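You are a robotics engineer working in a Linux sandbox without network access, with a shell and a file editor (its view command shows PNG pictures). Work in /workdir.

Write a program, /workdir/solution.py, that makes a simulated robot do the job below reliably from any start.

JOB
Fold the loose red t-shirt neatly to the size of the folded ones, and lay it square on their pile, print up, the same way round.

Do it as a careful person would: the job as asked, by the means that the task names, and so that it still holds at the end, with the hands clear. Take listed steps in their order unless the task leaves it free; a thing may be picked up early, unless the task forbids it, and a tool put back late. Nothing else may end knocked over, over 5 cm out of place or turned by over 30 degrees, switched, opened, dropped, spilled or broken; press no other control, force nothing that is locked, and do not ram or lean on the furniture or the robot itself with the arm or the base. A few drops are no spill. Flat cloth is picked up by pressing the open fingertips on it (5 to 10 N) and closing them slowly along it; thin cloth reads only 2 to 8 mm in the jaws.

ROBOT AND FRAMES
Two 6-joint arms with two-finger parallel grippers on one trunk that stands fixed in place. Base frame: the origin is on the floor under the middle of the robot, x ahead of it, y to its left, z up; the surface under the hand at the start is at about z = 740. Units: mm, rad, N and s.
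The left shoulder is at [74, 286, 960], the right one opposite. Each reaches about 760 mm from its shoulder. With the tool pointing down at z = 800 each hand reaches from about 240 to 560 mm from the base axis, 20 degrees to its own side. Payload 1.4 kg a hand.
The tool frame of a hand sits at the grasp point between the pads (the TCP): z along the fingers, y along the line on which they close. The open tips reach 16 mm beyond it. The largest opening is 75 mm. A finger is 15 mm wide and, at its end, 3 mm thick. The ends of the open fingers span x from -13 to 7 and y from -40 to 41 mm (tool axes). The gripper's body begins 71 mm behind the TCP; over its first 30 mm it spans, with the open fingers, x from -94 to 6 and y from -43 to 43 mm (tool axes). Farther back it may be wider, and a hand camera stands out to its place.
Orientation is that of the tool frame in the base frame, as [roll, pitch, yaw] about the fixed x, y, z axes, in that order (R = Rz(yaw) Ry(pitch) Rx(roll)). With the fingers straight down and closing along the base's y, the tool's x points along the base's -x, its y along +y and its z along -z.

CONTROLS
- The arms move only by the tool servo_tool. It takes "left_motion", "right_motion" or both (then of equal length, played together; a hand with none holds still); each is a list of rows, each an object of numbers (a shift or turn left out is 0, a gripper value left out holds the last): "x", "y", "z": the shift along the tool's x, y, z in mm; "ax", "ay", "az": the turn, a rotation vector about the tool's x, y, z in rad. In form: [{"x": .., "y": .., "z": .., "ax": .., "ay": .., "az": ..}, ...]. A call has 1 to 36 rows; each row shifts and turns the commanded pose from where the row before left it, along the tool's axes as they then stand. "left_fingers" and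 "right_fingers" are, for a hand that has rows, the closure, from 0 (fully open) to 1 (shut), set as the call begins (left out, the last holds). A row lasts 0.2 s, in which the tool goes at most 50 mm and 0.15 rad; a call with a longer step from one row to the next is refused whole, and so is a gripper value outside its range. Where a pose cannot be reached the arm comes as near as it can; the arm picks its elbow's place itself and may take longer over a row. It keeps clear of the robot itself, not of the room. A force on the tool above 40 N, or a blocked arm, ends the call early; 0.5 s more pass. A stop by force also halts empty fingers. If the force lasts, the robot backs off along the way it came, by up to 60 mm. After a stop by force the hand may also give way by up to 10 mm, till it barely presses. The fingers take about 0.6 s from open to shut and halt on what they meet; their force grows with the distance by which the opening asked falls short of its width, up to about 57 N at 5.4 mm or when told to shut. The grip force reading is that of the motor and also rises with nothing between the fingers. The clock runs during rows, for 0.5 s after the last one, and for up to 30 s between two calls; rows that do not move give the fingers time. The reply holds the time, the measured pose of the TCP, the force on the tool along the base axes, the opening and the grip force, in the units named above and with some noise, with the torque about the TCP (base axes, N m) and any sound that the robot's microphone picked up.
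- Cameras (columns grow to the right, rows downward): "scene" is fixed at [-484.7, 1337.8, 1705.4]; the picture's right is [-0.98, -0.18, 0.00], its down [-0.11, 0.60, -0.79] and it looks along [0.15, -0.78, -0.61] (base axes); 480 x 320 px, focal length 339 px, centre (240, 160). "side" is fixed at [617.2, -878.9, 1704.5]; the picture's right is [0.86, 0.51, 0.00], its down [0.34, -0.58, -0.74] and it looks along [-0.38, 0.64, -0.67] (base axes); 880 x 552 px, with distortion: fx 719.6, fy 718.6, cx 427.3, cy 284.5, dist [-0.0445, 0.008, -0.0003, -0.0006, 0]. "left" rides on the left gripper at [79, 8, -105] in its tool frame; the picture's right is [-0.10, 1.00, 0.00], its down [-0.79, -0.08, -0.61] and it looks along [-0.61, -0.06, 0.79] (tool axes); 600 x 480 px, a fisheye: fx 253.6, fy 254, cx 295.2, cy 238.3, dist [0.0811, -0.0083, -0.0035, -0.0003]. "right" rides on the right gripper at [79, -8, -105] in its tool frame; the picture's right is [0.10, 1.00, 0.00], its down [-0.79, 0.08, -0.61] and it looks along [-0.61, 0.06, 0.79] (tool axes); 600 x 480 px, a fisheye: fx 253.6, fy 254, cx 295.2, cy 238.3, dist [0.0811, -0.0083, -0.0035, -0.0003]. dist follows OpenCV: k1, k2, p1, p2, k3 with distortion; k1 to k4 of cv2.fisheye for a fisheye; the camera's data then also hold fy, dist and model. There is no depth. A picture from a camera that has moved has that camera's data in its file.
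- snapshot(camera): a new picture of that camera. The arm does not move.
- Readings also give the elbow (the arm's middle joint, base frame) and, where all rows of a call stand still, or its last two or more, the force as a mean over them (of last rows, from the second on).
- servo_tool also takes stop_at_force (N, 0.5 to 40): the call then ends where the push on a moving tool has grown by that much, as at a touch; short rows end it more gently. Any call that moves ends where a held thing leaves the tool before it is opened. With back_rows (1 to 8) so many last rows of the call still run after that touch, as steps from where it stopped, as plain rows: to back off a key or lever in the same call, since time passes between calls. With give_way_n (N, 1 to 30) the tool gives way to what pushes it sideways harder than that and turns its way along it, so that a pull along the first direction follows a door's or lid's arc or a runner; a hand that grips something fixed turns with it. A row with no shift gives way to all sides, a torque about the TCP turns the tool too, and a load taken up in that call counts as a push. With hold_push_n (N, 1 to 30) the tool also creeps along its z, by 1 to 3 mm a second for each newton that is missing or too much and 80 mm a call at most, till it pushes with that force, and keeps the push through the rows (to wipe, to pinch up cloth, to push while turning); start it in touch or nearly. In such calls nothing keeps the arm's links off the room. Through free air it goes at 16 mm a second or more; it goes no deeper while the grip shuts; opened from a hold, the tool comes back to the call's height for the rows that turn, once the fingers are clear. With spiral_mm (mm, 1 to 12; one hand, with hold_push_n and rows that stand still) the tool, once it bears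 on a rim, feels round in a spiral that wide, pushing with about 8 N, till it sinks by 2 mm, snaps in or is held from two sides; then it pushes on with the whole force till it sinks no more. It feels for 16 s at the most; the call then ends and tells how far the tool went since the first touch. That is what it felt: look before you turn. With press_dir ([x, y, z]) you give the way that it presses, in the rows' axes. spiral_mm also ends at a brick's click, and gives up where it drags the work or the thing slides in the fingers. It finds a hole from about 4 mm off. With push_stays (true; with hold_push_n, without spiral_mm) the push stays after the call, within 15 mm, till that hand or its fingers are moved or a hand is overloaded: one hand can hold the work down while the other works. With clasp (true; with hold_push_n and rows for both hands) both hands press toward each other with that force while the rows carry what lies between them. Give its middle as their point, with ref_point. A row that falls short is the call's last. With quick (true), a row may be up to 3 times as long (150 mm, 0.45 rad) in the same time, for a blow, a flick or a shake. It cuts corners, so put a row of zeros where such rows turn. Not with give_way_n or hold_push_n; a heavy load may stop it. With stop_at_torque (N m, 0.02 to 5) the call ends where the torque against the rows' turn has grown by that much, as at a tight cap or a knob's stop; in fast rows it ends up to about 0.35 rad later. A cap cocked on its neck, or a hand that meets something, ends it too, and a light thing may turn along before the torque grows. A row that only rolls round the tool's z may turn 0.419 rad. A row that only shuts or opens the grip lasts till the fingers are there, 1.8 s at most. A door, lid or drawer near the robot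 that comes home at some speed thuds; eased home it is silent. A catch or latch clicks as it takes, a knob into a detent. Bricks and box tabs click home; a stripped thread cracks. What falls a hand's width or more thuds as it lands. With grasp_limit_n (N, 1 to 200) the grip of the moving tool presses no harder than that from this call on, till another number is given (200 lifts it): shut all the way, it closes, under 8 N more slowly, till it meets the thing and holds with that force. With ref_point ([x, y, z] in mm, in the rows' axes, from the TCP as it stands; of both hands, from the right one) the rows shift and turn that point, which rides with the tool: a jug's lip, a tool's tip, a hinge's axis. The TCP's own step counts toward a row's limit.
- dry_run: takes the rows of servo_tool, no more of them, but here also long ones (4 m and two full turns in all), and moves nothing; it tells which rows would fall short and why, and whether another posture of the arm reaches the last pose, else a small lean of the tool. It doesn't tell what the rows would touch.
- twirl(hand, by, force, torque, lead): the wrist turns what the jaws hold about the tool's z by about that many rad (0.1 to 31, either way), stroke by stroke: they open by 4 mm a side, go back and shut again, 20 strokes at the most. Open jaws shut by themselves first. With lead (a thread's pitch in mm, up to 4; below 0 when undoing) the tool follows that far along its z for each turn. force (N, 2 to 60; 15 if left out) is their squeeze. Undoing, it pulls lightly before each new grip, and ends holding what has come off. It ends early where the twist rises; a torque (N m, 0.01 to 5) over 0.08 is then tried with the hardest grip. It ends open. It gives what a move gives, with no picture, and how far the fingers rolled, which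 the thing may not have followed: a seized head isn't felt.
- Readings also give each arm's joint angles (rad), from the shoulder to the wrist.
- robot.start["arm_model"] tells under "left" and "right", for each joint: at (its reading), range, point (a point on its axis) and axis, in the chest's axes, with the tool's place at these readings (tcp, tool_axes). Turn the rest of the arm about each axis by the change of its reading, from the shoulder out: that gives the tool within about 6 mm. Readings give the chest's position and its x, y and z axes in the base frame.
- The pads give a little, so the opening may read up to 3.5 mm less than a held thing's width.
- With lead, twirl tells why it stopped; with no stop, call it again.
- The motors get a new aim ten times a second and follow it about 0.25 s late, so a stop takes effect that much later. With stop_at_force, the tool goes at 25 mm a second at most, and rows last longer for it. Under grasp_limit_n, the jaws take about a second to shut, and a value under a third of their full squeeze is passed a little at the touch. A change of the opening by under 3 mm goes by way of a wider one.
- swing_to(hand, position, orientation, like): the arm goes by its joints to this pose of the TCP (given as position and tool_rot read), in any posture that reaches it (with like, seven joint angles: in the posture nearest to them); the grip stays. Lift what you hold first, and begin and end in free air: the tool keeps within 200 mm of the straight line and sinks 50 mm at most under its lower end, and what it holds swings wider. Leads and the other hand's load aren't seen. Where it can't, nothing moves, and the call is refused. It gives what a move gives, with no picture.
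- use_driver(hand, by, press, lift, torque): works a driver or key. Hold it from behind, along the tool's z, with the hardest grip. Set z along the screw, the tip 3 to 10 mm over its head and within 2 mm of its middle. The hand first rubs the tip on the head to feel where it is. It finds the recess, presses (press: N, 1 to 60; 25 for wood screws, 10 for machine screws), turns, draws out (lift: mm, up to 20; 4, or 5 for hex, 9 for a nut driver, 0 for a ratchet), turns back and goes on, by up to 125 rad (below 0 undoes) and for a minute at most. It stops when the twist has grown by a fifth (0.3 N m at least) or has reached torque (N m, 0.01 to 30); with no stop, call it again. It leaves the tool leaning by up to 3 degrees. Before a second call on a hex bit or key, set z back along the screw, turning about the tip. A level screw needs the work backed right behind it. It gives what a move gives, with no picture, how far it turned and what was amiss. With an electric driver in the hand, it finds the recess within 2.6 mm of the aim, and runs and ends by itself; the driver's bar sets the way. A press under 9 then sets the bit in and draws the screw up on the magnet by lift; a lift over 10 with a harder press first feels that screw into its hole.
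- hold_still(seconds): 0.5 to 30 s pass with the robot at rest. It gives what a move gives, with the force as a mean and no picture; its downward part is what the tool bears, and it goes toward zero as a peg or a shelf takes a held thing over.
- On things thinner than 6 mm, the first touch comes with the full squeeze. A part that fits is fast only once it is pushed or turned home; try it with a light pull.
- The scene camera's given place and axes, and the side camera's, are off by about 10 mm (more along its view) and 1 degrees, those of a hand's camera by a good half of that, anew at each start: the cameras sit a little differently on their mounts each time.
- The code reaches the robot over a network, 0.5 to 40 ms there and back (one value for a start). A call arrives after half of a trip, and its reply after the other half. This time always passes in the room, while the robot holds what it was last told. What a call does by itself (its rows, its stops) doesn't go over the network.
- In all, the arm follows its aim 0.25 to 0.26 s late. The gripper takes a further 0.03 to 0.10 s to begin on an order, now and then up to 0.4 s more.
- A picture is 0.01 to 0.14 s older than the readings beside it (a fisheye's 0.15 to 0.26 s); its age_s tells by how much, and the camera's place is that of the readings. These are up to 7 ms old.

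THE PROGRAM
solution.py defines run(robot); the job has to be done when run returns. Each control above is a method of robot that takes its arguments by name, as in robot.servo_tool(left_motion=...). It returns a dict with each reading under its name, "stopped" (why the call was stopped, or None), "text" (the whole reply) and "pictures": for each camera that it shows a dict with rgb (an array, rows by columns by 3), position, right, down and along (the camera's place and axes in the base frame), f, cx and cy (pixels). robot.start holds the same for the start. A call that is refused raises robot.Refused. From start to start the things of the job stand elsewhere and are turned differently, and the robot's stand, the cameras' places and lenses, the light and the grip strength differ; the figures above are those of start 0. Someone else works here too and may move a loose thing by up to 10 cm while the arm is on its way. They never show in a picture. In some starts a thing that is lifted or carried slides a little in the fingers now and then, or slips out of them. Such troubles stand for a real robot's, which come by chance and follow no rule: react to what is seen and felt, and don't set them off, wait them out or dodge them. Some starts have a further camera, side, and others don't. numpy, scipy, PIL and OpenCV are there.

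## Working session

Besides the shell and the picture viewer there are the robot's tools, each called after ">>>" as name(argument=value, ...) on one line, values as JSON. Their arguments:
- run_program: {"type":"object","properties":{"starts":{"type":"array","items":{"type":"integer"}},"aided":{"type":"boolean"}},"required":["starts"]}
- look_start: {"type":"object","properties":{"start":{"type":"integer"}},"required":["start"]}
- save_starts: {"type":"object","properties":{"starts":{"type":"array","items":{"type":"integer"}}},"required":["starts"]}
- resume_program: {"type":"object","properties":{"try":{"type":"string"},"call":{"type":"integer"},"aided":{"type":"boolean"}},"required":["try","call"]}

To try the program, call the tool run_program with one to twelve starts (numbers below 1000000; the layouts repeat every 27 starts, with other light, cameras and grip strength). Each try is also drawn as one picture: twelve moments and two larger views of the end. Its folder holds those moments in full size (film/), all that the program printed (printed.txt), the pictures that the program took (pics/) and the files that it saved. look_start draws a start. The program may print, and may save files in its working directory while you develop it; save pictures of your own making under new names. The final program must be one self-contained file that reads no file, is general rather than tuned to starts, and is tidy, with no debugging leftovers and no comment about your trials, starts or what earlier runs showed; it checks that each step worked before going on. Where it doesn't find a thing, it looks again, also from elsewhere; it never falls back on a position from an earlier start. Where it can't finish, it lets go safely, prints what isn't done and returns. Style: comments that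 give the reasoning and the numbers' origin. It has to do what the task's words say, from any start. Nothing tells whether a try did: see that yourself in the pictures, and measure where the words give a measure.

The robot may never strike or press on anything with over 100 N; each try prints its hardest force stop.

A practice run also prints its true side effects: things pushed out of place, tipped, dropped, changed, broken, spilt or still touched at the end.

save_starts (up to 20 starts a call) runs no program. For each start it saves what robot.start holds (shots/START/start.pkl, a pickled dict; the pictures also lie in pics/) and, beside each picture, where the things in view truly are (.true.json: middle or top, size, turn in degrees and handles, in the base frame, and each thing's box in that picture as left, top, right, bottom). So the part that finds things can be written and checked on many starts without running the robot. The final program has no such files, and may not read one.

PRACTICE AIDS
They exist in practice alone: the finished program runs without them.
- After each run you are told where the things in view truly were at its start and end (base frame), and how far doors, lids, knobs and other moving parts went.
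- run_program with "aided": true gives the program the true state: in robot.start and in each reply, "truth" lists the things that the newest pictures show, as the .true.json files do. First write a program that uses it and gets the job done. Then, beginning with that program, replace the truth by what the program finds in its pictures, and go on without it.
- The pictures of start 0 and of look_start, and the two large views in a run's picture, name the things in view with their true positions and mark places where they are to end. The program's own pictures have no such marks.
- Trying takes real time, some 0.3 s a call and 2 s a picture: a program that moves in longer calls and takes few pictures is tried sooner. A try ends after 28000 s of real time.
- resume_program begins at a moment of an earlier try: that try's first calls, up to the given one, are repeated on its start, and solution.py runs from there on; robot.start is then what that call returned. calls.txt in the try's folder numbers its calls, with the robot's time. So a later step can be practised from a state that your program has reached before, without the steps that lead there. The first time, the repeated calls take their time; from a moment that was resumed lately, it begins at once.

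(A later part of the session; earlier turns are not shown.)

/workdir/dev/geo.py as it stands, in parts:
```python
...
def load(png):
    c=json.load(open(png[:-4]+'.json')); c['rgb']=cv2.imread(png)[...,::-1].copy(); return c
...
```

```bash
cd /workdir; cat dev/aid.py; cat dev/e6.py; cat dev/tr.py; cat dev/geo.py
```

```text
DISORDER=np.array([[177,99],[415,-131],[579,-242],[469,28],[601,24.]])
class Frame:
    def __init__(s,o,a,flip=1):
        s.o=np.array(o,float); s.a=a; s.eu=heading(a); s.ev=flip*heading(a+90); s.flip=flip
    def __call__(s,u,v): return s.o+u*s.eu+v*s.ev
    def inv(s,p): d=np.array(p)[:2]-s.o; return np.array([d@s.eu,d@s.ev]).round()
def procrustes(a,b):
    za=(a-a.mean(0))@[1,1j]; zb=(b-b.mean(0))@[1,1j]; d=np.angle((zb*za.conj()).sum())
    return d,a.mean(0),b.mean(0)
def start_frame(T):
    d,ma,mb=procrustes(DISORDER,np.array(T['own_corners']+[T['neck']])[:,:2])
    o=(np.array([601,24.])-ma)@[1,1j]*np.exp(1j*d)+mb@[1,1j]
    return Frame([o.real,o.imag],13+np.degrees(d))
NECKS={0:(601,24),1:(672,46),2:(650,-153),3:(647,0),4:(649,78),5:(691,38),6:(590,-37),7:(566,-78),8:(624,140),9:(591,68),10:(700,-25),11:(722,11),12:(611,-126),13:(621,103),14:(631,94),15:(629,55),16:(678,95),17:(621,-5),18:(656,71),19:(660,46),20:(645,42),21:(601,62),22:(603,75),23:(769,-117),24:(644,77),25:(695,86),26:(629,97)}
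def layout(T): return min(NECKS,key=lambda k:np.hypot(*(np.array(NECKS[k])-T['neck'][:2])))
def pile_of(b):
    best=None
    for _,o,_ in b.log:
        for t in o.get('truth',[]):
            if 'folded' in t['name'] and t['centre'][2]>760: best=t
    return best
def corner_spot(corner,e1,e2,yaw,gap,margin=3):
    """nearest spot to a corner at which both fingertips stand on the cloth"""
    c=heading(yaw+90); t=heading(yaw); e1=unit(e1); e2=unit(e2)
    N=np.array([unit(e2-e1*(e1@e2)),unit(e1-e2*(e1@e2))])
    return corner+np.linalg.solve(N,margin+(gap/2+1.5)*np.abs(N@c)+4*np.abs(N@t))
def yaw_of(R): return bearing([R[1,1],-R[0,1]])
def pick_yaw(b,h,xy,want):
    az=bearing(xy-b.arm[h].base); return az+(want-az+90)%180-90
def shut(b,tag,hs,mode,G):
    still={h:[b.cmd[h]] for h in hs}
    if mode=='auto': b.play(tag,still,gap={h:0 for h in hs})
    elif mode=='limit':
        b.play(tag+'0',still,gap={h:0 for h in hs},grasp_limit_n=7); b.play(tag,still,gap={h:0 for h in hs},grasp_limit_n=20)
    else:
        for g in np.arange(G-5,4,-5): b.play(tag+str(g),still,gap={h:g for h in hs})
        b.play(tag,still,gap={h:0 for h in hs})
def press(b,tag,goals,gap,force):
    b.move(tag+'-hov',{h:[(at(xy,max(60,min(b.cmd[h][0][2]-TABLE,90))),R),(at(xy,20),R)] for h,(xy,R) in goals.items()},gap={h:gap for h in goals},step=48)
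    g={}
    for h,(xy,R) in goals.items():
        r=np.linalg.norm(xy-b.arm[h].base); off=b.pose(h)[0]-b.cmd[h][0]; off[2]=0
        g[h]=(at(xy,4-force*(0.6+(r/350)**2))-0.9*off,R)
    b.move(tag+'-dn',g,step=14)
FLAT=np.array([[-420,170],[-420,-170],[-92,-262],[-92,262],[0,0.]])
MESS=np.array([[-396,168],[-217,-108],[-81,-254],[-128,34],[0,0.]])
def fit_frame(T,ref,idx,flip=1):
    pts=np.array(T['own_corners']+[T['neck']])[idx,:2]; a=ref[idx]*[1,flip]
    d,ma,mb=procrustes(a,pts); o=-(ma@[1,1j])*np.exp(1j*d)+mb@[1,1j]
    W=Frame([o.real,o.imag],np.degrees(d),flip); note('frame',W.o.round(),round(W.a),[W.inv(c) for c in T['own_corners']+[T['neck']]]); return W
def depth(b,h,xy,force): return 4-force*(0.6+(np.linalg.norm(xy-b.arm[h].base)/380)**2)
def tool(b,h,xy,yaw):
    R=down(yaw); d=max(b.arm[h].need(at(xy,z),R) for z in(-15,30)); return lean(R,xy-b.arm[h].base,d)
def rise(b,hs,dz=70): b.move('up',{h:(b.cmd[h][0]+[0,0,dz],None) for h in hs},step=45)
def grab(b,tag,g,G,F=5,look=True):
    press(b,tag,g,G,F)
    if look:
        for h in g: b.snap(h)
    b.play(tag+'-shut',{h:[b.cmd[h]] for h in g},gap={h:0 for h in g},grasp_limit_n=25)
    if min(b.last[h+'_finger_gap'] for h in g)<0.8: print('missed',tag); return False
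    return True
def hover(b,tag,g,gap):
    b.move(tag+'-hov',{h:[(at(xy,max(55,min(b.cmd[h][0][2]-TABLE,90))),R),(at(xy,18),R)] for h,(xy,R) in g.items()},gap=gap if isinstance(gap,dict) else {h:gap for h in g},step=48)
    fix={h:(b.cmd[h][0]+np.r_[0.9*(xy-b.pose(h)[0][:2]),TABLE+12-b.pose(h)[0][2]],None) for h,(xy,R) in g.items()}
    b.move(tag+'-fix',fix)
def push(b,tag,paths,F,**kw):
    ok=b.play(tag,paths,hold_push_n=F,**kw)
    return ok
def bear(b,tag,hs,F,**kw): return push(b,tag,{h:[b.cmd[h]] for h in hs},F,**kw)
def unpress(b,hs,dz=22,tag='off'):
    for h in hs: b.cmd[h]=(np.r_[b.cmd[h][0][:2],b.pose(h)[0][2]-10],b.cmd[h][1])
    b.move(tag,{h:(b.cmd[h][0]+[0,0,dz+10],None) for h in hs},step=25)
    for h in hs: b.cmd[h]=(b.pose(h)[0]+[0,0,3],b.cmd[h][1])
def grab(b,tag,g,G,F=5,look=True):
    hover(b,tag,g,G); bear(b,tag+'-dn',g,F)
    if look:
        for h in g: b.snap(h)
    bear(b,tag+'-shut',g,F,gap={h:0 for h in g},grasp_limit_n=25)
    unpress(b,g,14,tag+'-up')
    if min(b.last[h+'_finger_gap'] for h in g)<0.8:
        print('missed',tag); b.release(tag,g,G); return False
    return True
def glide(b,h,pts,Rs):
    z=b.cmd[h][0][2]; off=b.cmd[h][0][:2]-pts[0]
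    return [(np.r_[p+off*(1-i/(len(pts)-1)),z],R) for i,(p,R) in enumerate(zip(pts,Rs))][1:]
VAR={0:dict(carry='fold',ym=0,gap=8,F=2,start=22),7:dict(carry='open',ym=-20,gap=25,F=4,start=30),10:dict(carry='fold',ym=-20,gap=0,F=2,start=-15)}
def run(robot):
    b=Bot(robot); T=b.truth(); k=layout(T); V=VAR.get(k,VAR[0]); note('layout',k,V)
    try: job(b,V)
    finally: b.dump()
def job(b,V):
        W=fit_frame(b.truth(),MESS,[0,1,2,3,4]); ym=V['ym']
        c0=W(-215,0); c1=np.array([480.,ym]); a1=-50
        Wt=lambda t:(lambda a,c:Frame(c+215*heading(a),a))(W.a+(a1-W.a)*t,c0+(c1-c0)*t)
        pts={'left':(-175,125),'right':(-120,-170)}; y0={'left':-5,'right':35}; ts=np.linspace(0,1,11)
        hover(b,'slide',{h:(W(*pts[h]),tool(b,h,W(*pts[h]),y0[h])) for h in HANDS},20)
        push(b,'slide',{h:glide(b,h,[Wt(t)(*pts[h]) for t in ts],[down(y0[h]+(a1-W.a)*t*.6) for t in ts]) for h in HANDS},3,step=20)
        unpress(b,HANDS)
        b.survey('s0',['right'])
        W=fit_frame(b.truth(),MESS,[1,2,4]); c=np.array(b.truth()['own_corners'][1][:2]); d=unit(W(-420,-170)-W(-217,-108))
        p=c+V['start']*d; e=W(-420,-170)+5*d; pin=c-165*d
        hover(b,'brush',{'left':(p,tool(b,'left',p,bearing(-d))),'right':(pin,tool(b,'right',pin,20))},{'left':V['gap'],'right':30})
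        bear(b,'pin',['right'],8,push_stays=True)
        push(b,'brush1',{'left':glide(b,'left',[p+(e-p)*t*.6 for t in ts],[down(bearing(-d),-12*t) for t in ts])},V['F'],step=20)
        b.snap('left'); q=b.cmd['left'][0][:2]
        push(b,'brush2',{'left':glide(b,'left',[q+(e-q)*t for t in ts],[down(bearing(-d),-12-8*t) for t in ts])},V['F'],step=20)
        b.snap('left')
        unpress(b,HANDS); b.survey('s1',['right'])
        T=b.truth(); W=fit_frame(T,MESS,[2,3,4])
        if W.inv(T['own_corners'][1])[0]>-380: return print('not unfolded')
        g={'left':W(-385,-91),'right':W(-35,-97)}
        if not grab(b,'ridge',{h:(g[h],tool(b,h,g[h],W.a)) for h in HANDS},40): return b.survey('x')
        m0=(g['left']+g['right'])/2; y1=10
        def both(m,a,z,half=173): return {h:(at(m-SIDE[h]*half*heading(a),z),down(max(a,-78) if h=='right' and m[0]<400 else a)) for h in HANDS}
        def go(tag,way,**kw): return b.move(tag,{h:[both(*w)[h] for w in way] for h in HANDS},**kw)
        go('lift',[(m0,W.a,60),(m0+[-30,0],W.a-10,170),(np.array([300,y1]),-75,300),(np.array([225,y1]),-90,368)],step=35)
        b.snap('side')
        go('lay',[(np.array([255,y1]),-90,338),(np.array([460,y1]),-90,130),(np.array([585,y1]),-90,16)],step=30)
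        b.snap('side')
        b.release('lay',HANDS,30); b.survey('s2')
        T=b.truth(); W=fit_frame(T,FLAT,[0,3,4],-1); oc=np.array(T['own_corners'])[:,:2]
        g={'left':oc[0]+14*W.eu-2*W.ev,'right':oc[3]-3*W.eu-4*W.ev}
        if not grab(b,'side',{h:(g[h],tool(b,h,g[h],W.a+(0 if h=='left' else 180))) for h in HANDS},40): return b.survey('x')
        b.play('side',{'left':b.arc('left',g['left'],W(-406,2*91-170+8),50,end=24)[1:],'right':b.arc('right',g['right'],W(-95,2*97-262+10),120,end=28)[1:]},step=30)
        b.release('side',HANDS,30); b.survey('s3')
        T=b.truth(); oc=np.array(T['own_corners'])[:,:2]; neck=np.array(T['neck'][:2]); hem=(oc[0]+oc[1])/2
        W=Frame(neck,bearing(neck-hem),-1); note('strip',W.o,W.a,[W.inv(c) for c in oc])
        p=hem+3*W.eu
        if not grab(b,'half',{'left':(p,tool(b,'left',p,W.a+90))},40): return b.survey('x')
        b.play('half',{'left':b.arc('left',p,W(-20,0),140,end=36,n=14)[1:]},step=30)
        b.snap('side')
        b.release('half',['left'],30); b.survey('s4')
        b.move('pile',{'right':([330,-330,1050],down(-35,20))}); b.snap('right')
        P=pile_of(b); Q=Frame(P['centre'][:2],P['yaw']+90); note('pile',Q.o,Q.a)
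        T=b.truth(); W=Frame(T['neck'][:2],W.a,-1); note(T); h='right'; s=1 if V['carry']=='open' else -1
        p=W(-14,0) if s>0 else W(-205,0)
        if not grab(b,'packet',{h:(p,tool(b,h,p,W.a+90))},60 if s>0 else 50): return b.survey('x')
        b.move('lift',{h:[(at(p,40),None),(at(W(-110,0),255),None)]},step=25); b.snap('side'); b.snap('left')
        yaw=Q.a+90
        b.move('carry',{h:[(at(W(-110,0)+[-40,-60],280),down(yaw/2)),(at(Q(-s*110,0),280),down(yaw))]},step=30); b.snap('side'); b.snap('left')
        b.move('put',{h:[(at(Q(-s*85,0),245),None),(at(Q(s*98,0),72),None)]},step=25); b.snap('side')
        b.release('put',[h],50); rise(b,[h])
        b.move('pile',{'right':([330,-330,1050],down(-35,20))}); b.snap('right'); b.snap('side')
        note(b.truth())
import sys,pickle,numpy as np,re
sys.path.insert(0,'/workdir/dev')
# tr.py regex runs... : compact trace
pat=re.compile(sys.argv[1])
for run in sys.argv[2:]:
    print('==',run[-14:]); prev=0; line=None
    for l in open(run+'/trace.txt'):
        m=re.match(r'(\S+)\s+t=(\S+) r=(\S+) (\w) p=\[(.*?)\] off=\[(.*?)\] rot=.*F=\[.*, (\S+)\] gap=(\S+) gf=(\S+)',l)
        if m:
            t=float(m[2])
            if t!=prev: dt=t-prev; prev=t
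            if pat.search(m[1]): print(f"{m[1]} {m[4]} dt{dt:.1f} p{','.join(m[5].split())} o{','.join(m[6].split())} F{m[7]} g{m[8]}/{m[9]}")
        elif pat.search(l): print(re.sub(r'array|np.float64|\.(?=[,\] ])| +(?=[ \d-])','',l.strip())[:200])
import numpy as np, cv2, json, pickle
def project(cam, P):
    P=np.asarray(P,float); d=P-np.asarray(cam['position'])
    x=d@np.asarray(cam['right']); y=d@np.asarray(cam['down']); z=d@np.asarray(cam['along'])
    f=cam['f']; fy=cam.get('fy',f); k=cam.get('dist')
    if cam.get('model')=='fisheye':
        r=np.hypot(x,y)+1e-9; t=np.arctan2(r,z); t2=t*t
        td=t*(1+t2*(k[0]+t2*(k[1]+t2*(k[2]+t2*k[3]))))
        u=x/r*td; v=y/r*td; ok=t<1.35
    else:
        zz=np.maximum(z,1e-6); u=x/zz; v=y/zz; r2=u*u+v*v; ok=(z>1)&(r2<2)
        if k is not None:
            s=1+r2*(k[0]+r2*(k[1]+r2*k[4]))
            u,v=u*s+2*k[2]*u*v+k[3]*(r2+2*u*u), v*s+k[2]*(r2+2*v*v)+2*k[3]*u*v
    return np.stack([cam['cx']+f*u, cam['cy']+fy*v],-1), ok
def ortho(cam, z=745, x0=100,x1=850,y0=-700,y1=600,s=1.0):
    xs=np.arange(x1,x0,-s); ys=np.arange(y1,y0,-s)
    X,Y=np.meshgrid(xs,ys,indexing='ij')
    uv,ok=project(cam,np.stack([X,Y,np.full_like(X,z)],-1))
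    uv[~ok]=-10
    return cv2.remap(cam['rgb'],uv[...,0].astype(np.float32),uv[...,1].astype(np.float32),cv2.INTER_CUBIC)
def grid(im,x1=850,y1=600,s=1.0,step=100):
    im=im.copy(); h,w=im.shape[:2]
    for x in range(-1000,1500,step):
        r=int((x1-x)/s)
        if 0<=r<h: 
            im[r,::4]=(255,255,0); cv2.putText(im,str(x),(2,r-2),0,0.4,(255,255,0),1)
    for y in range(-1000,1500,step):
        c=int((y1-y)/s)
        if 0<=c<w: 
            im[::4,c]=(255,255,0); cv2.putText(im,str(y),(c+2,12),0,0.4,(255,255,0),1)
    return im
def load(png):
    c=json.load(open(png[:-4]+'.json')); c['rgb']=cv2.imread(png)[...,::-1].copy(); return c
def save(n,im): cv2.imwrite(n,im[...,::-1])
def rays(cam,uv):
    a=(uv[...,0]-cam['cx'])/cam['f']; b=(uv[...,1]-cam['cy'])/cam.get('fy',cam['f']); k=cam['dist']
    td=np.hypot(a,b)+1e-9; t=td.copy()
    for _ in range(8):
        t2=t*t; t=td/(1+t2*(k[0]+t2*(k[1]+t2*(k[2]+t2*k[3]))))
    s=np.sin(t)/td
    return np.stack([a*s,b*s,np.cos(t)],-1)
def axes(cam): return np.array([cam['right'],cam['down'],cam['along']]).T
def onplane(cam,uv,z):
    d=rays(cam,uv)@axes(cam).T; c=np.asarray(cam['position'])
    return c+d*((z-c[2])/d[...,2])[...,None]
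```

```bash
cd /workdir; python3 dev/tr.py 'slide|brush|pin|frame' runs/008_start*; ls runs/008_start*/pics; cat dev/osheet.py dev/sheet.py dev/crop.py; python3 dev/lay.py
```

```text
== uns/008_start0
frame [60124]13 [([-396,169]), ([-216,-109]), ([-81,-254]), ([-128,34]), ([-0,0])]
slide-hov l dt2.2 p407,102,765 o5,-5,7 F-0.1 g20.2/0.0
slide-hov r dt2.2 p519,-168,760 o-3,1,2 F0.4 g20.2/0.1
slide-fix l dt0.7 p402,106,751 o3,-4,5 F0.7 g20.2/0.0
slide-fix r dt0.7 p523,-169,745 o-2,1,-5 F0.1 g20.2/0.0
slide l dt2.7 p602,50,751 o0,0,6 F2.2 g20.2/0.0
slide r dt2.7 p426,-183,742 o15,-1,-8 F4.8 g20.2/0.1
frame [634-153]-42 [([-397,158]), ([-204,-112]), ([-88,-248]), ([-129,44]), ([-6,-2])]
brush-hov l dt2.9 p391,-88,767 o3,0,9 F0.2 g8.6/0.1
brush-hov r dt2.9 p554,-169,762 o-3,0,4 F0.8 g30.4/0.0
brush-fix l dt0.7 p394,-93,758 o9,-4,15 F-0.9 g8.6/0.1
brush-fix r dt0.7 p562,-167,753 o2,2,5 F-0.1 g30.4/0.0
pin r dt0.7 p562,-167,753 o2,2,5 F0.5 g30.4/0.0
brush1 l dt1.9 p301,-45,748 o22,-14,5 F3.8 g7.0/0.0
brush2 l dt1.5 p223,-5,750 o17,-12,7 F3.7 g7.0/0.0
frame [617-149]-46 [([-375,131]), ([-347,-176]), ([-80,-243]), ([-129,29]), ([0,-6])]
== ns/008_start10
frame [701-25]4 [([-397,169]), ([-217,-109]), ([-81,-255]), ([-127,35]), ([0,0])]
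slide-hov l dt2.4 p513,87,761 o-4,1,3 F1.0 g20.5/0.1
slide-hov r dt2.4 p589,-202,760 o-5,2,2 F-0.9 g19.5/0.1
slide-fix l dt0.9 p518,86,753 o-2,1,4 F0.9 g20.5/0.0
slide-fix r dt0.9 p599,-204,756 o1,2,6 F0.4 g19.5/0.1
slide l dt2.6 p610,32,747 o8,2,-1 F1.8 g20.5/0.0
slide r dt2.6 p446,-203,739 o35,-1,-10 F6.4 g19.5/0.1
frame [726-88]-13 [([-392,168]), ([-217,-109]), ([-81,-251]), ([-121,26]), ([-0,-2])]
brush-hov! l dt2.7 p496,-120,860 o-9,26,102 F0.0 g0.0/39.0
brush-hov! r dt2.7 p635,-141,847 o-20,-7,89 F-0.7 g29.5/0.0
brush-fix! l dt0.9 p501,-128,831 o-3,15,79 F0.5 g0.0/39.7
brush-fix! r dt0.9 p634,-141,843 o-18,-6,91 F-0.4 g29.5/0.2
pin r dt0.7 p639,-140,843 o4,1,1 F-0.1 g29.5/0.0
brush1 l dt2.1 p373,-164,810 o7,-8,-21 F1.0 g0.0/40.0
brush2 l dt1.7 p278,-175,795 o4,-13,-36 F0.0 g0.0/39.1
frame [728-91]-13 [([-396,167]), ([-219,-108]), ([-82,-249]), ([-124,28]), ([-3,1])]
== uns/008_start7
frame [566-78]-17 [([-397,169]), ([-217,-109]), ([-81,-254]), ([-128,34]), ([0,1])]
slide-hov l dt2.0 p436,86,768 o1,-6,10 F1.3 g20.5/0.1
slide-hov r dt2.0 p406,-207,763 o3,0,5 F1.4 g20.5/0.0
slide-fix l dt0.7 p434,91,749 o1,-6,7 F-0.1 g20.5/0.1
slide-fix r dt0.7 p401,-208,751 o1,-1,4 F1.0 g20.5/0.1
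slide l dt2.4 p598,27,752 o-3,-3,10 F2.1 g20.5/0.0
slide r dt2.4 p405,-206,742 o-6,-4,-5 F3.9 g20.5/0.0
frame [614-179]-47 [([-388,174]), ([-214,-107]), ([-82,-253]), ([-123,43]), ([-3,-2])]
brush-hov l dt2.8 p362,-81,770 o-1,1,12 F-0.4 g25.6/0.1
brush-hov r dt2.8 p536,-178,766 o4,1,8 F-0.1 g30.2/0.1
brush-fix l dt0.7 p363,-83,755 o-1,-1,14 F0.1 g25.6/0.1
brush-fix r dt0.7 p532,-178,746 o4,2,2 F0.0 g30.2/0.1
pin r dt0.8 p532,-177,744 o4,3,0 F0.4 g30.2/0.1
brush1 l dt1.7 p279,-35,747 o15,-10,7 F4.8 g25.6/0.0
brush2 l dt1.4 p207,5,747 o9,-7,6 F4.2 g25.6/0.1
frame [609-178]-52 [([-386,118]), ([-341,-190]), ([-82,-247]), ([-127,28]), ([0,-1])]
runs/008_start0/pics:
000_left.json
000_left.png
000_right.json
000_right.png
000_scene.json
000_scene.png
000_side.json
000_side.png
007_right.json
007_right.png
013_left.json
013_left.png
015_left.json
015_left.png
019_right.json
019_right.png

runs/008_start10/pics:
000_left.json
000_left.png
000_right.json
000_right.png
000_scene.json
000_scene.png
000_side.json
000_side.png
007_right.json
007_right.png
013_left.json
013_left.png
016_left.json
016_left.png
019_right.json
019_right.png

runs/008_start7/pics:
000_left.json
000_left.png
000_right.json
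000_right.png
000_scene.json
000_scene.png
000_side.json
000_side.png
007_right.json
007_right.png
013_left.json
013_left.png
015_left.json
015_left.png
019_right.json
019_right.png
import sys,os; sys.path.insert(0,'/workdir/dev')
from geo import *
# osheet.py out cols mm_per_px files...
out,cols,s=sys.argv[1],int(sys.argv[2]),float(sys.argv[3]); ims=[]
y0,y1=int(os.environ.get('Y0',-450)),int(os.environ.get('Y1',400))
for f in sys.argv[4:]:
    im=grid(ortho(load(f),x0=120,x1=780,y0=y0,y1=y1,s=s,z=float(os.environ.get('Z',745))),x1=780,y1=y1,s=s)
    cv2.putText(im,'/'.join(f.split('/')[-3::2]),(40,30),0,0.5,(255,255,255),1); ims.append(im)
while len(ims)%cols: ims.append(ims[0]*0)
save(out,np.vstack([np.hstack(ims[i:i+cols]) for i in range(0,len(ims),cols)]))
import sys,glob,cv2,numpy as np,os
# sheet.py out cols scale files...
out,cols,sc=sys.argv[1],int(sys.argv[2]),float(sys.argv[3]); fs=sys.argv[4:]
W,H=int(600*sc),int(480*sc); ims=[]
for f in fs:
    im=cv2.imread(f); k=min(W/im.shape[1],H/im.shape[0]); im=cv2.resize(im,None,fx=k,fy=k,interpolation=cv2.INTER_AREA if k<1 else cv2.INTER_CUBIC)
    c=np.zeros((H,W,3),np.uint8); c[:im.shape[0],:im.shape[1]]=im[:H,:W]
    cv2.putText(c,os.path.basename(f)[:-4],(4,14),0,0.5,(0,255,255),1); ims.append(c)
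while len(ims)%cols: ims.append(ims[0]*0)
cv2.imwrite(out,np.vstack([np.hstack(ims[i:i+cols]) for i in range(0,len(ims),cols)]))
import sys,cv2,numpy as np
# crop.py out cols x0 y0 x1 y1 scale files...
out,cols=sys.argv[1],int(sys.argv[2]); x0,y0,x1,y1=map(int,sys.argv[3:7]); k=float(sys.argv[7]); ims=[]
for f in sys.argv[8:]:
    im=cv2.imread(f)[y0:y1,x0:x1].astype(np.float32); im=255*np.clip(im/np.percentile(im,99.5),0,1)**0.75
    im=cv2.resize(im.astype(np.uint8),None,fx=k,fy=k,interpolation=cv2.INTER_CUBIC)
    cv2.putText(im,f.split('/')[-3][4:]+' '+f.split('/')[-1][:-4],(4,14),0,0.5,(0,255,255),1); ims.append(im)
while len(ims)%cols: ims.append(ims[0]*0)
cv2.imwrite(out,np.vstack([np.hstack(ims[i:i+cols]) for i in range(0,len(ims),cols)]))
0 neck [601  24] 13 Lhem [154  95] Rhem [ 230 -236] cuffL [432  79] [430 206] pile [400.0, -462.0] -73.0 gun [355.0, 385.0] side
1 neck [672  46] 2 Lhem [246 202] Rhem [ 258 -138] cuffL [517 133] [539 258] pile [442.0, -420.0] -97.0 gun [406.0, 435.0] side
2 neck [ 650 -153] -25 Lhem [341 179] Rhem [ 197 -129] cuffL [551  -5] [627  96] pile [389.0, -515.0] -81.0 gun [406.0, 335.0] side
3 neck [647   0] -29 Lhem [361 352] Rhem [197  54] cuffL [558 154] [641 250] pile [434.0, -334.0] -98.0 gun [406.0, 485.0] side
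4 neck [649  78] -17 Lhem [298 364] Rhem [198  40] cuffL [531 211] [593 322] pile [390.0, -307.0] -80.0 gun [405.0, 535.0] side
5 neck [691  38] -6 Lhem [293 254] Rhem [255 -84] cuffL [551 147] [591 267] pile [459.0, -414.0] -74.0 gun [0, 0] side
6 neck [590 -37] -7 Lhem [194 182] Rhem [ 153 -155] cuffL [451  73] [491 193] pile [350.0, -386.0] -93.0 gun [406.0, 435.0] side
7 neck [566 -78] -17 Lhem [213 205] Rhem [ 115 -121] cuffL [447  54] [508 165] pile [399.0, -470.0] -94.0 gun [356.0, 385.0] side
8 neck [624 140] -6 Lhem [223 350] Rhem [189  12] cuffL [482 246] [520 367] pile [364.0, -326.0] -91.0 gun [405.0, 535.0] side
9 neck [591  68] 0 Lhem [171 238] Rhem [ 171 -102] cuffL [439 160] [465 284] pile [426.0, -397.0] -85.0 gun [356.0, 435.0] side
10 neck [700 -25] 4 Lhem [269 113] Rhem [ 294 -226] cuffL [542  55] [558 181] pile [394.0, -468.0] -80.0 gun [406.0, 385.0] side
11 neck [722  11] -17 Lhem [373 299] Rhem [271 -25] cuffL [605 145] [667 255] pile [0, 0] None gun [455.0, 486.0] side
12 neck [ 611 -126] -26 Lhem [307 211] Rhem [159 -95] cuffL [514  23] [592 124] pile [317.0, -488.0] -91.0 gun [356.0, 335.0] side
13 neck [621 103] 6 Lhem [186 228] Rhem [ 222 -111] cuffL [461 178] [473 304] pile [338.0, -342.0] -90.0 gun [356.0, 485.0] side
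14 neck [631  94] 13 Lhem [184 166] Rhem [ 260 -166] cuffL [463 149] [460 276] pile [396.0, -399.0] -95.0 gun [356.0, 435.0] side
15 neck [629  55] 4 Lhem [198 193] Rhem [ 223 -146] cuffL [471 135] [488 261] pile [362.0, -412.0] -84.0 gun [406.0, 435.0] side
16 neck [678  95] -19 Lhem [334 390] Rhem [225  68] cuffL [563 231] [627 340] pile [427.0, -305.0] -96.0 gun [405.0, 535.0] side
17 neck [621  -5] -22 Lhem [294 309] Rhem [168  -7] cuffL [514 137] [584 243] pile [432.0, -341.0] -102.0 gun [356.0, 485.0] side
18 neck [656  71] 12 Lhem [209 150] Rhem [ 280 -183] cuffL [488 129] [487 256] pile [478.0, -382.0] -98.0 gun [405.0, 435.0] side
19 neck [660  46] -20 Lhem [324 350] Rhem [207  30] cuffL [549 185] [616 292] pile [467.0, -352.0] -101.0 gun [406.0, 485.0] side
20 neck [645  42] -6 Lhem [244 253] Rhem [210 -86] cuffL [503 148] [541 269] pile [513.0, -401.0] -90.0 gun [405.0, 435.0] side
21 neck [601  62] -6 Lhem [201 274] Rhem [166 -64] cuffL [459 169] [498 290] pile [362.0, -294.0] -78.0 gun [405.0, 535.0] side
22 neck [603  75] -9 Lhem [216 310] Rhem [161 -25] cuffL [468 191] [513 309] pile [425.0, -365.0] -74.0 gun [406.0, 485.0] side
23 neck [ 769 -117] -8 Lhem [377 111] Rhem [ 329 -226] cuffL [631  -4] [675 115] pile [412.0, -532.0] -85.0 gun [456.0, 335.0] side
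24 neck [644  77] -7 Lhem [248 297] Rhem [207 -41] cuffL [505 187] [545 307] pile [444.0, -360.0] -74.0 gun [455.0, 486.0] side
25 neck [695  86] -2 Lhem [281 269] Rhem [270 -71] cuffL [546 182] [576 306] pile [441.0, -385.0] -90.0 gun [456.0, 485.0] side
26 neck [629  97] -20 Lhem [291 399] Rhem [176  79] cuffL [517 235] [583 343] pile [405.0, -317.0] -85.0 gun [0, 0] side
```

```bash
cd /workdir; Y0=-450 Y1=350 python3 dev/osheet.py view/a.png 3 1.5 runs/008_start{0,7,10}/pics/007_right.png runs/008_start{0,7,10}/pics/019_right.png; python3 dev/sheet.py view/b.png 3 0.8 runs/008_start0/pics/01[35]_left.png runs/008_start7/pics/01[35]_left.png runs/008_start10/pics/01[36]_left.png
```

```text
(no output)
```

View /workdir/view/a.png

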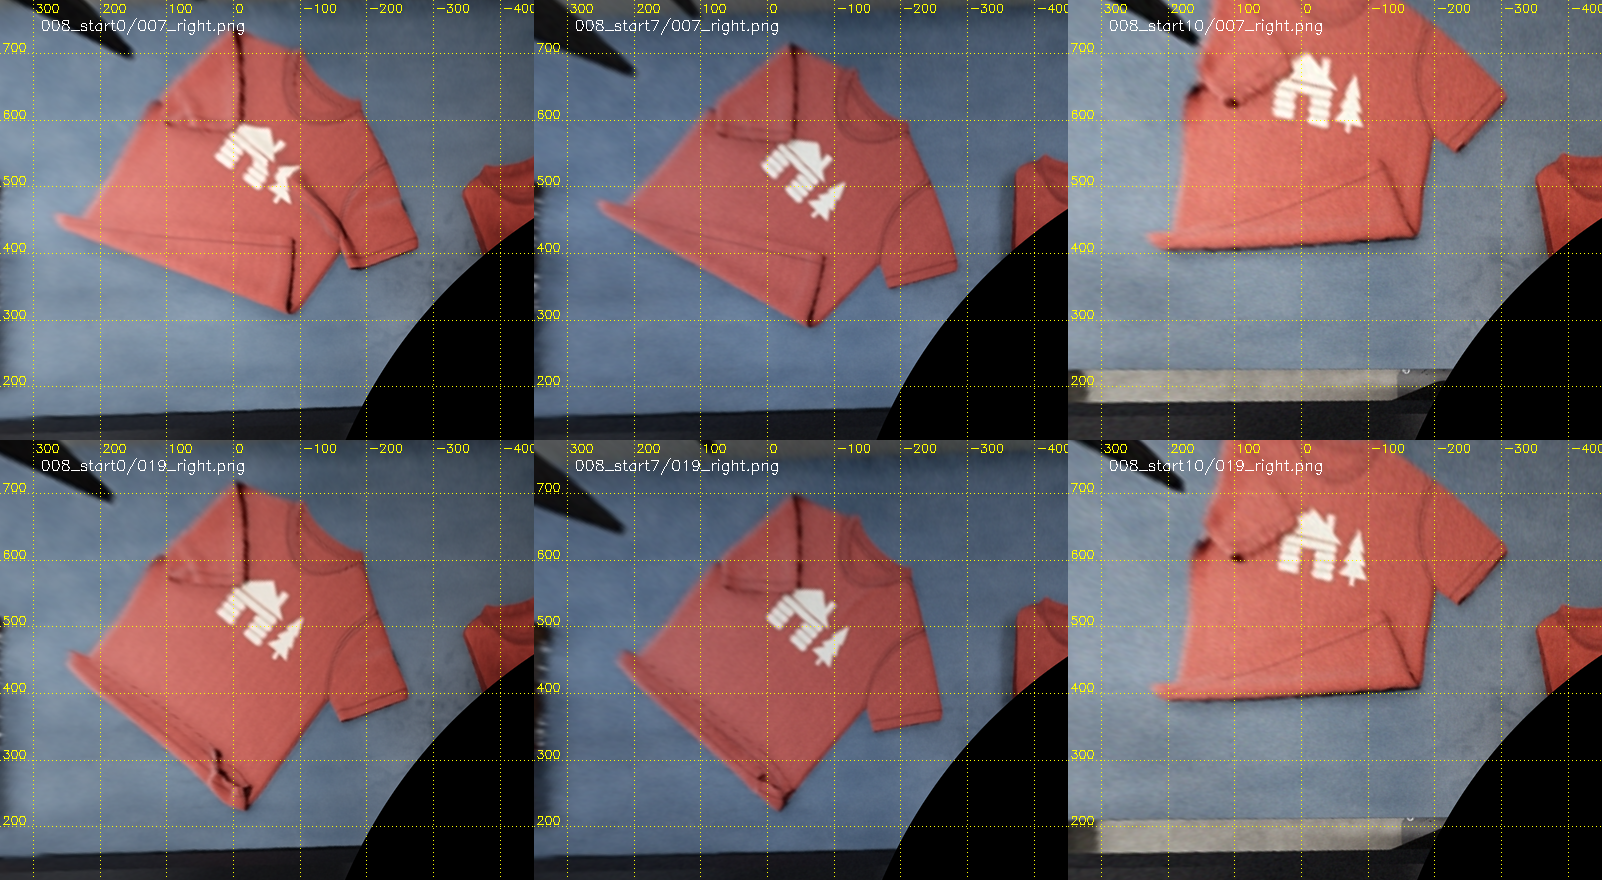

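View /workdir/view/b.png

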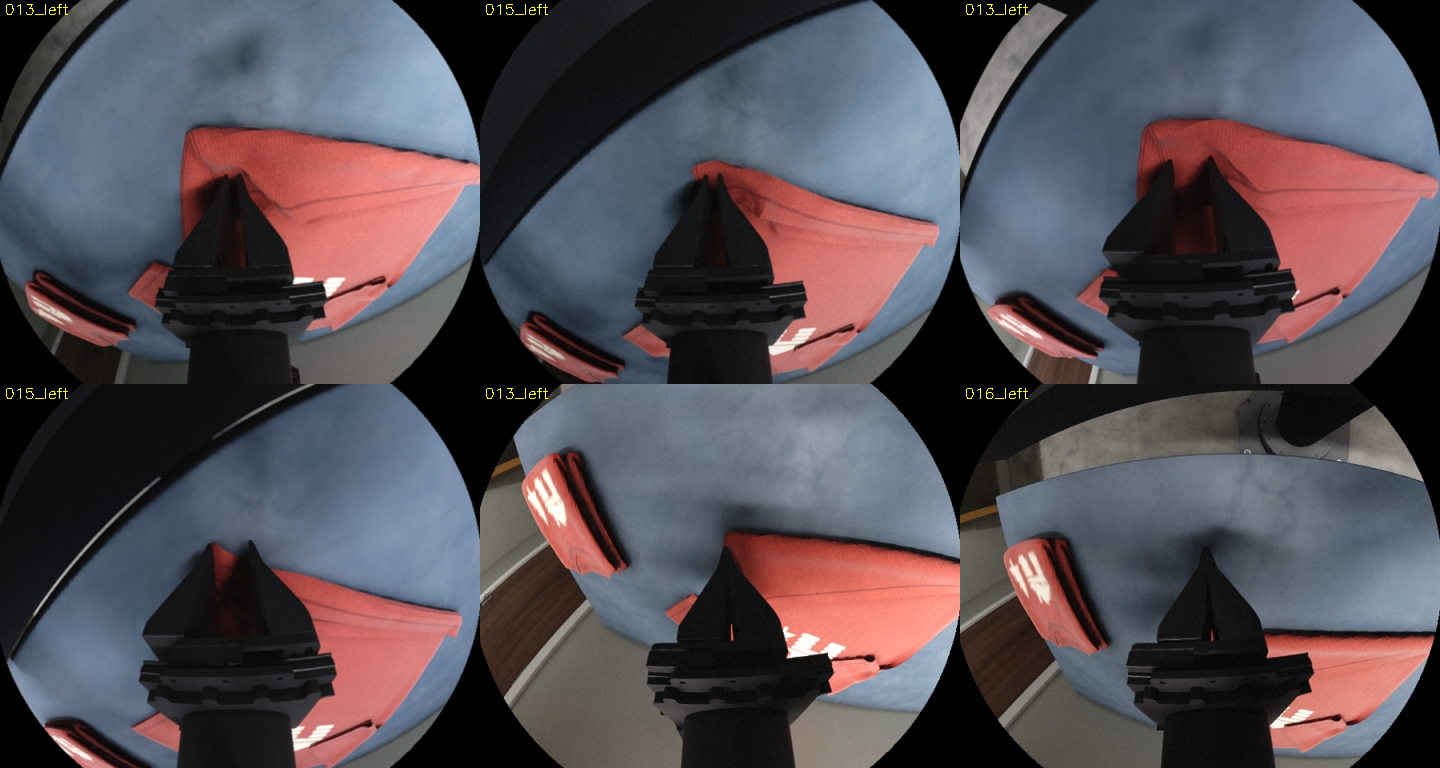

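```bash
cd /workdir; python3 - <<'E'
import pickle
L=pickle.load(open('runs/008_start0/log.pkl','rb'))
for tag,o,c in L:
    if tag in('slide','pin','brush1'): print(tag,o['text'][:900],'\n',[k for k in o])
E
cat runs/008_start0/calls.txt | cut -c1-200 | head -24; python3 dev/tr.py '.' runs/008_start0 | head -50; cat dev/fake.py
```

```text
slide clock: 5.6
left_position: [593.5, 54.5, 764.4]
left_tool_rot: [2.993, 0.44, 2.374]
left_force: [-2.7, 0.6, 2.2]
left_wrist_torque: [-0.02, 0.03, 0.03]
left_finger_gap: 20.2
left_finger_force: 0.0
left_joint angles: [0.456, 1.243, 0.0, 0.756, 0.681, 1.581, -0.281]
left_elbow: [302.1, 180.9, 1045.0]
right_position: [422.5, -183.3, 758.2]
right_tool_rot: [3.129, 0.038, 3.091]
right_force: [3.0, -1.2, 4.8]
right_wrist_torque: [0.03, 0.02, 0.04]
right_finger_gap: 20.2
right_finger_force: 0.1
right_joint angles: [0.274, 0.787, 0.0, 1.642, 0.672, 1.571, 0.325]
right_elbow: [259.1, -243.9, 1146.0]
left joints allow a turn about the tool's z of: [1.745, -2.443]
right joints allow a turn about the tool's z of: [1.745, -2.443]
chest position: [-0.1, -0.0, 960.1]
chest axes: [[1.0, 0.0, 0.0], [0.0, 1.0, 0.0], [0.0, 0.0, 1.0]] 
 ['stopped', 'text', 'clock', 'left_position', 'left_tool_rot', 'left_force', 'left_wrist_torque', 'left_finger_gap', 'left_finger_force', 'left_joint angles', 'left_elbow', 'right_position', 'right_tool_rot', 'right_force', 'right_wrist_torque', 'right_finger_gap', 'right_finger_force', 'right_joint angles', 'right_elbow', "left joints allow a turn about the tool's z of", "right joints allow a turn about the tool's z of", 'chest position', 'chest axes', 'truth']
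pin clock: 13.7
left_position: [389.1, -89.6, 772.2]
left_tool_rot: [-3.093, 0.108, 2.7]
left_force: [0.8, -1.1, -0.5]
left_wrist_torque: [0.05, 0.02, -0.05]
left_finger_gap: 8.6
left_finger_force: 0.1
left_joint angles: [0.834, 1.255, 0.0, 0.663, 1.107, 1.566, 0.391]
left_elbow: [242.0, 99.0, 1042.0]
right_position: [556.7, -168.8, 768.4]
right_tool_rot: [-3.133, 0.146, -2.789]
right_force: [-1.4, -0.7, 0.5]
right_still pressing with: 8
right_wrist_torque: [-0.04, 0.03, -0.01]
right_finger_gap: 30.4
right_finger_force: 0.0
right_joint angles: [0.265, 1.258, 0.0, 0.667, 1.07, 1.567, -0.087]
right_elbow: [321.9, -229.0, 1041.1]
right joints allow a turn about the tool's z of: [2.094, -0.698]
chest position: [-0.1, -0.0, 960.1]
chest axes: [[1.0, 0.0, 0.0], [0.0, 1.0, 0.0], [0.0, 0.0, 1.0]] 
 ['stopped', 'text', 'clock', 'left_position', 'left_tool_rot', 'left_force', 'left_wrist_torque', 'left_finger_gap', 'left_finger_force', 'left_joint angles', 'left_elbow', 'right_position', 'right_tool_rot', 'right_force', 'right_still pressing with', 'right_wrist_torque', 'right_finger_gap', 'right_finger_force', 'right_joint angles', 'right_elbow', "right joints allow a turn about the tool's z of", 'chest position', 'chest axes', 'truth']
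brush1 clock: 15.6
left_position: [300.1, -44.2, 764.5]
left_tool_rot: [-3.128, -0.131, 2.696]
left_force: [0.9, 0.2, 3.8]
left_wrist_torque: [-0.02, -0.1, -0.02]
left_finger_gap: 7.0
left_finger_force: 0.0
left_joint angles: [0.89, 1.061, 0.0, 1.122, 1.072, 1.503, 0.442]
left_elbow: [217.9, 105.1, 1089.0]
right_position: [556.1, -169.5, 759.2]
right_tool_rot: [-3.133, 0.136, -2.791]
right_force: [-1.4, 0.6, 3.5]
right_still pressing with: 8
right_wrist_torque: [0.02, 0.05, 0.02]
right_finger_gap: 30.4
right_finger_force: 0.1
right_joint angles: [0.264, 1.285, 0.0, 0.651, 1.07, 1.567, -0.087]
right_elbow: [324.0, -229.1, 1033.9]
left joints allow a turn about the tool's z of: [2.618, -1.571]
chest position: [-0.2, -0.0, 960.1]
chest axes: [[1.0, 0.0, 0.0001], [0.0, 1.0, 0.0], [-0.0001, 0.0, 1.0]] 
 ['stopped', 'text', 'clock', 'left_position', 'left_tool_rot', 'left_force', 'left_wrist_torque', 'left_finger_gap', 'left_finger_force', 'left_joint angles', 'left_elbow', 'right_position', 'right_tool_rot', 'right_force', 'right_still pressing with', 'right_wrist_torque', 'right_finger_gap', 'right_finger_force', 'right_joint angles', 'right_elbow', "left joints allow a turn about the tool's z of", 'chest position', 'chest axes', 'truth']
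1 2.2 s servo_tool
2 2.9 s servo_tool
3 5.6 s servo_tool
4 6.5 s servo_tool
5 9.4 s servo_tool
6 9.4 s snapshot
7 12.3 s servo_tool
8 13.0 s servo_tool
9 13.7 s servo_tool
10 15.6 s servo_tool
11 15.6 s snapshot
12 17.1 s servo_tool
13 17.1 s snapshot
14 18.0 s servo_tool
15 20.7 s servo_tool
16 20.7 s snapshot
== uns/008_start0
layout0 {'carry': 'fold', 'ym':0, 'gap':8, 'F':2, 'start':22}
frame [60124]13 [([-396,169]), ([-216,-109]), ([-81,-254]), ([-128,34]), ([-0,0])]
slide-hov l dt2.2 p407,102,765 o5,-5,7 F-0.1 g20.2/0.0
slide-hov r dt2.2 p519,-168,760 o-3,1,2 F0.4 g20.2/0.1
slide-fix l dt0.7 p402,106,751 o3,-4,5 F0.7 g20.2/0.0
slide-fix r dt0.7 p523,-169,745 o-2,1,-5 F0.1 g20.2/0.0
slide l dt2.7 p602,50,751 o0,0,6 F2.2 g20.2/0.0
slide r dt2.7 p426,-183,742 o15,-1,-8 F4.8 g20.2/0.1
off l dt0.9 p598,52,760 o-4,2,-13 F-0.3 g20.2/0.2
off r dt0.9 p411,-185,761 o1,-3,-3 F-0.8 g20.2/0.0
s0 l dt2.9 p340,287,1086 o5,-3,1 F0.1 g20.2/0.1
s0 r dt2.9 p336,-286,1079 o1,4,-6 F-0.4 g20.2/0.1
TRUTH [[448.0,231.0,755.0], [408.0,-98.0,750.0], [402.0,-277.0,742.0], [569.0,-34.0,753.0]] [629.0,-151.0,742.0]760.00.79
frame [634-153]-42 [([-397,158]), ([-204,-112]), ([-88,-248]), ([-129,44]), ([-6,-2])]
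brush-hov l dt2.9 p391,-88,767 o3,0,9 F0.2 g8.6/0.1
brush-hov r dt2.9 p554,-169,762 o-3,0,4 F0.8 g30.4/0.0
brush-fix l dt0.7 p394,-93,758 o9,-4,15 F-0.9 g8.6/0.1
brush-fix r dt0.7 p562,-167,753 o2,2,5 F-0.1 g30.4/0.0
pin r dt0.7 p562,-167,753 o2,2,5 F0.5 g30.4/0.0
brush1 l dt1.9 p301,-45,748 o22,-14,5 F3.8 g7.0/0.0
brush2 l dt1.5 p223,-5,750 o17,-12,7 F3.7 g7.0/0.0
off l dt0.9 p214,4,773 o8,-3,1 F-0.5 g7.0/0.1
off r dt0.9 p558,-167,755 o-2,2,-11 F-0.5 g30.4/0.0
s1 l dt2.7 p331,289,1087 o-4,-1,2 F-1.5 g7.0/0.1
s1 r dt2.7 p340,-289,1085 o5,1,0 F-1.6 g30.4/0.1
TRUTH [[451.0,212.0,755.0], [249.0,-21.0,757.0], [386.0,-260.0,742.0], [548.0,-36.0,752.0]] [613.0,-153.0,742.0]760.00.84
frame [617-149]-46 [([-375,131]), ([-347,-176]), ([-80,-243]), ([-129,29]), ([0,-6])]
import pickle,sys,numpy as np,json,glob,importlib.util,os
from scipy.spatial.transform import Rotation as Rot
class Fake:
    Refused=Exception
    def __init__(s,k):
        s.start=pickle.load(open(f'/workdir/shots/{k}/start.pkl','rb')); th=[]
        for f in glob.glob(f'/workdir/shots/{k}/pics/*.true.json'): th+=json.load(open(f))['things']
        s.start['truth']=th; s.t=0
        s.p={h:[np.array(s.start[h+'_position'],float),Rot.from_euler('xyz',s.start[h+'_tool_rot']).as_matrix()] for h in('left','right')}
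    def rep(s):
        o={k:v for k,v in s.start.items() if k!='pictures'}; o['stopped']=None; o['text']=''; o['clock']=s.t
        for h,(p,R) in s.p.items(): o[h+'_position']=list(p); o[h+'_tool_rot']=list(Rot.from_matrix(R).as_euler('xyz')); o[h+'_finger_gap']=3.0
        return o
    def servo_tool(s,**a):
        n=set()
        for h in s.p:
            rows=a.get(h+'_motion')
            if rows is None: continue
            n.add(len(rows)); assert 1<=len(rows)<=36
            assert 0<=a.get(h+'_fingers',0)<=1
            for r in rows:
                d=np.array([r.get(k,0) for k in 'xyz']); w=np.array([r.get(k,0) for k in('ax','ay','az')])
                assert np.linalg.norm(d)<=50 and np.linalg.norm(w)<=.15,(d,w)
                s.p[h][0]=s.p[h][0]+s.p[h][1]@d; s.p[h][1]=s.p[h][1]@Rot.from_rotvec(w).as_matrix()
        assert len(n)==1; s.t+=n.pop()*.2+.5
        return s.rep()
    def hold_still(s,seconds): s.t+=seconds; return s.rep()
    def snapshot(s,camera): return dict(pictures={camera:s.start['pictures'].get(camera)},truth=s.start['truth'])
os.chdir('/tmp'); sp=importlib.util.spec_from_file_location('sol','/workdir/solution.py'); m=importlib.util.module_from_spec(sp); sp.loader.exec_module(m)
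for k in sys.argv[1:]: m.run(Fake(int(k)))
```

```bash
cd /workdir; cat dev/e5.py | head -40; echo ......; cat dev/e4.py | head -60; grep -E 'r=' runs/008_start0/trace.txt | awk '{print $1,$2,$3}' | uniq | tr '\n' ';'
```

```text
VAR={0:dict(pl=(-120,120),carry='fold',ym=0),7:dict(pl=(-300,110),carry='open',ym=-20),10:dict(pl=(-300,110),carry='fold',ym=-20)}
def run(robot):
    b=Bot(robot); T=b.truth(); k=layout(T); V=VAR.get(k,VAR[0]); note('layout',k,V)
    try: job(b,V)
    finally: b.dump()
def job(b,V):
        W=fit_frame(b.truth(),MESS,[0,1,2,3,4]); ym=V['ym']
        c0=W(-215,0); c1=np.array([480.,ym]); a1=-40
        Wt=lambda t:(lambda a,c:Frame(c+215*heading(a),a))(W.a+(a1-W.a)*t,c0+(c1-c0)*t)
        pts={'left':V['pl'],'right':(-120,-170)}; y0={'left':-5,'right':35}
        press(b,'slide',{h:(W(*pts[h]),tool(b,h,W(*pts[h]),y0[h])) for h in HANDS},45,4)
        b.play('slide',{h:[(at(Wt(t)(*pts[h]),depth(b,h,Wt(t)(*pts[h]),4)),down(y0[h]+(a1-W.a)*t)) for t in np.linspace(.1,1,10)] for h in HANDS},step=20)
        b.survey('s0',['right'])
        W=fit_frame(b.truth(),MESS,[1,2,4]); c=np.array(b.truth()['own_corners'][1][:2]); d=unit(W(-420,-170)-W(-217,-108))
        p=c+4*d
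        if not grab(b,'hem',{'right':(p,tool(b,'right',p,bearing(d)-90))},40): return b.survey('x')
        b.play('unfold',{'right':b.arc('right',p,W(-408,-166),85,end=30)},step=30)
        b.release('unfold',['right'],30); b.survey('s1',['right'])
        W=fit_frame(b.truth(),FLAT,[2,4]) if 0 else W
        T=b.truth(); W=Frame(T['neck'][:2],W.a); note('now',[W.inv(c) for c in T['own_corners']])
        g={'left':W(-385,-91),'right':W(-35,-97)}
        if not grab(b,'ridge',{h:(g[h],tool(b,h,g[h],W.a)) for h in HANDS},40): return b.survey('x')
        m0=(g['left']+g['right'])/2; y1=10
        def both(m,a,z,half=173): return {h:(at(m-SIDE[h]*half*heading(a),z),down(max(a,-78) if h=='right' and m[0]<400 else a)) for h in HANDS}
        def go(tag,way,**kw): return b.move(tag,{h:[both(*w)[h] for w in way] for h in HANDS},**kw)
        go('lift',[(m0,W.a,60),(m0+[-30,0],W.a-10,170),(np.array([300,y1]),-75,300),(np.array([225,y1]),-90,368)],step=35)
        b.snap('side')
        go('lay',[(np.array([255,y1]),-90,338),(np.array([460,y1]),-90,130),(np.array([585,y1]),-90,16)],step=30)
        b.snap('side')
        b.release('lay',HANDS,30); b.survey('s2')
        T=b.truth(); W=fit_frame(T,FLAT,[0,3,4],-1); oc=np.array(T['own_corners'])[:,:2]
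        g={'left':oc[0]+14*W.eu-2*W.ev,'right':oc[3]-3*W.eu-4*W.ev}
        if not grab(b,'side',{h:(g[h],tool(b,h,g[h],W.a+(0 if h=='left' else 180))) for h in HANDS},40): return b.survey('x')
        b.play('side',{'left':b.arc('left',g['left'],W(-406,2*91-170+8),50,end=24),'right':b.arc('right',g['right'],W(-95,2*97-262+10),120,end=28)},step=30)
        b.release('side',HANDS,30); b.survey('s3')
        T=b.truth(); oc=np.array(T['own_corners'])[:,:2]; neck=np.array(T['neck'][:2]); hem=(oc[0]+oc[1])/2
        W=Frame(neck,bearing(neck-hem),-1); note('strip',W.o,W.a,[W.inv(c) for c in oc])
        p=hem+3*W.eu
        if not grab(b,'half',{'left':(p,tool(b,'left',p,W.a+90))},40): return b.survey('x')
        b.play('half',{'left':b.arc('left',p,W(-20,0),140,end=36,n=14)},step=30)
......
VAR={0:('auto',24,6,0),6:('limit',24,6,0),7:('step',24,6,0),9:('step',24,3,0),13:('limit',32,3,0),14:('auto',24,6,90)}
def run(robot):
    b=Bot(robot); T=b.truth(); k=layout(T); mode,G,F,across=VAR.get(k,VAR[0]); note('layout',k,VAR.get(k))
    try:
        W=start_frame(T); D=lambda u,v:u*W.eu+v*W.ev
        folded={'left':(3,(.74,.67),(-.63,.77)),'right':(1,(-.586,.81),(-.845,-.535))}
        flat={'left':(3,(.5,-.86),(-.84,-.54)),'right':(1,(0,1),(1,0))}
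        ends={'unfold':{'left':(-96,244),'right':(-402,-152)},'fold':{'left':(-131,55),'right':(-240,-104)}}
        for cyc,(state,what) in enumerate([(folded,'unfold'),(flat,'fold'),(folded,'unfold')]):
            T=b.truth(); g={}
            for h,(i,e1,e2) in state.items():
                c=np.array(T['own_corners'][i][:2]); e1=D(*e1); e2=D(*e2)
                yaw=pick_yaw(b,h,c,bearing(e1+e2)+across)
                if c[0]<260: yaw=np.clip(yaw,-25,25)
                R=b.grip_pose(h,c,yaw,-np.clip((240-c[0])/4,0,25))
                g[h]=(corner_spot(c,e1,e2,yaw_of(R),G),R)
            press(b,what,g,G,F)
            if cyc==0:
                for h in HANDS: b.snap(h)
            shut(b,what+'-shut',HANDS,mode,G)
            arcs={h:b.arc(h,g[h][0],W(*ends[what][h]),80,end=32) for h in HANDS}
            b.play('lift',{h:arcs[h][:2] for h in HANDS},step=25)
            for h in HANDS: b.snap(h)
            b.play(what,{h:arcs[h][2:] for h in HANDS},step=30)
            b.release(what,HANDS,G+6)
            b.survey('s%d'%cyc,['left'])
            T=b.truth(); note('   moved',W.inv(T['neck']),[W.inv(c) for c in T['own_corners']])
            W=Frame(T['neck'][:2],W.a)
    finally: b.dump()
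slide-hov t=2.2 r=2;slide-fix t=2.9 r=5;slide t=5.6 r=45;off t=6.5 r=58;s0 t=9.4 r=64;brush-hov t=12.3 r=69;brush-fix t=13.0 r=72;pin t=13.7 r=75;brush1 t=15.6 r=94;brush2 t=17.1 r=111;off t=18.0 r=121;s1 t=20.7 r=125;
```

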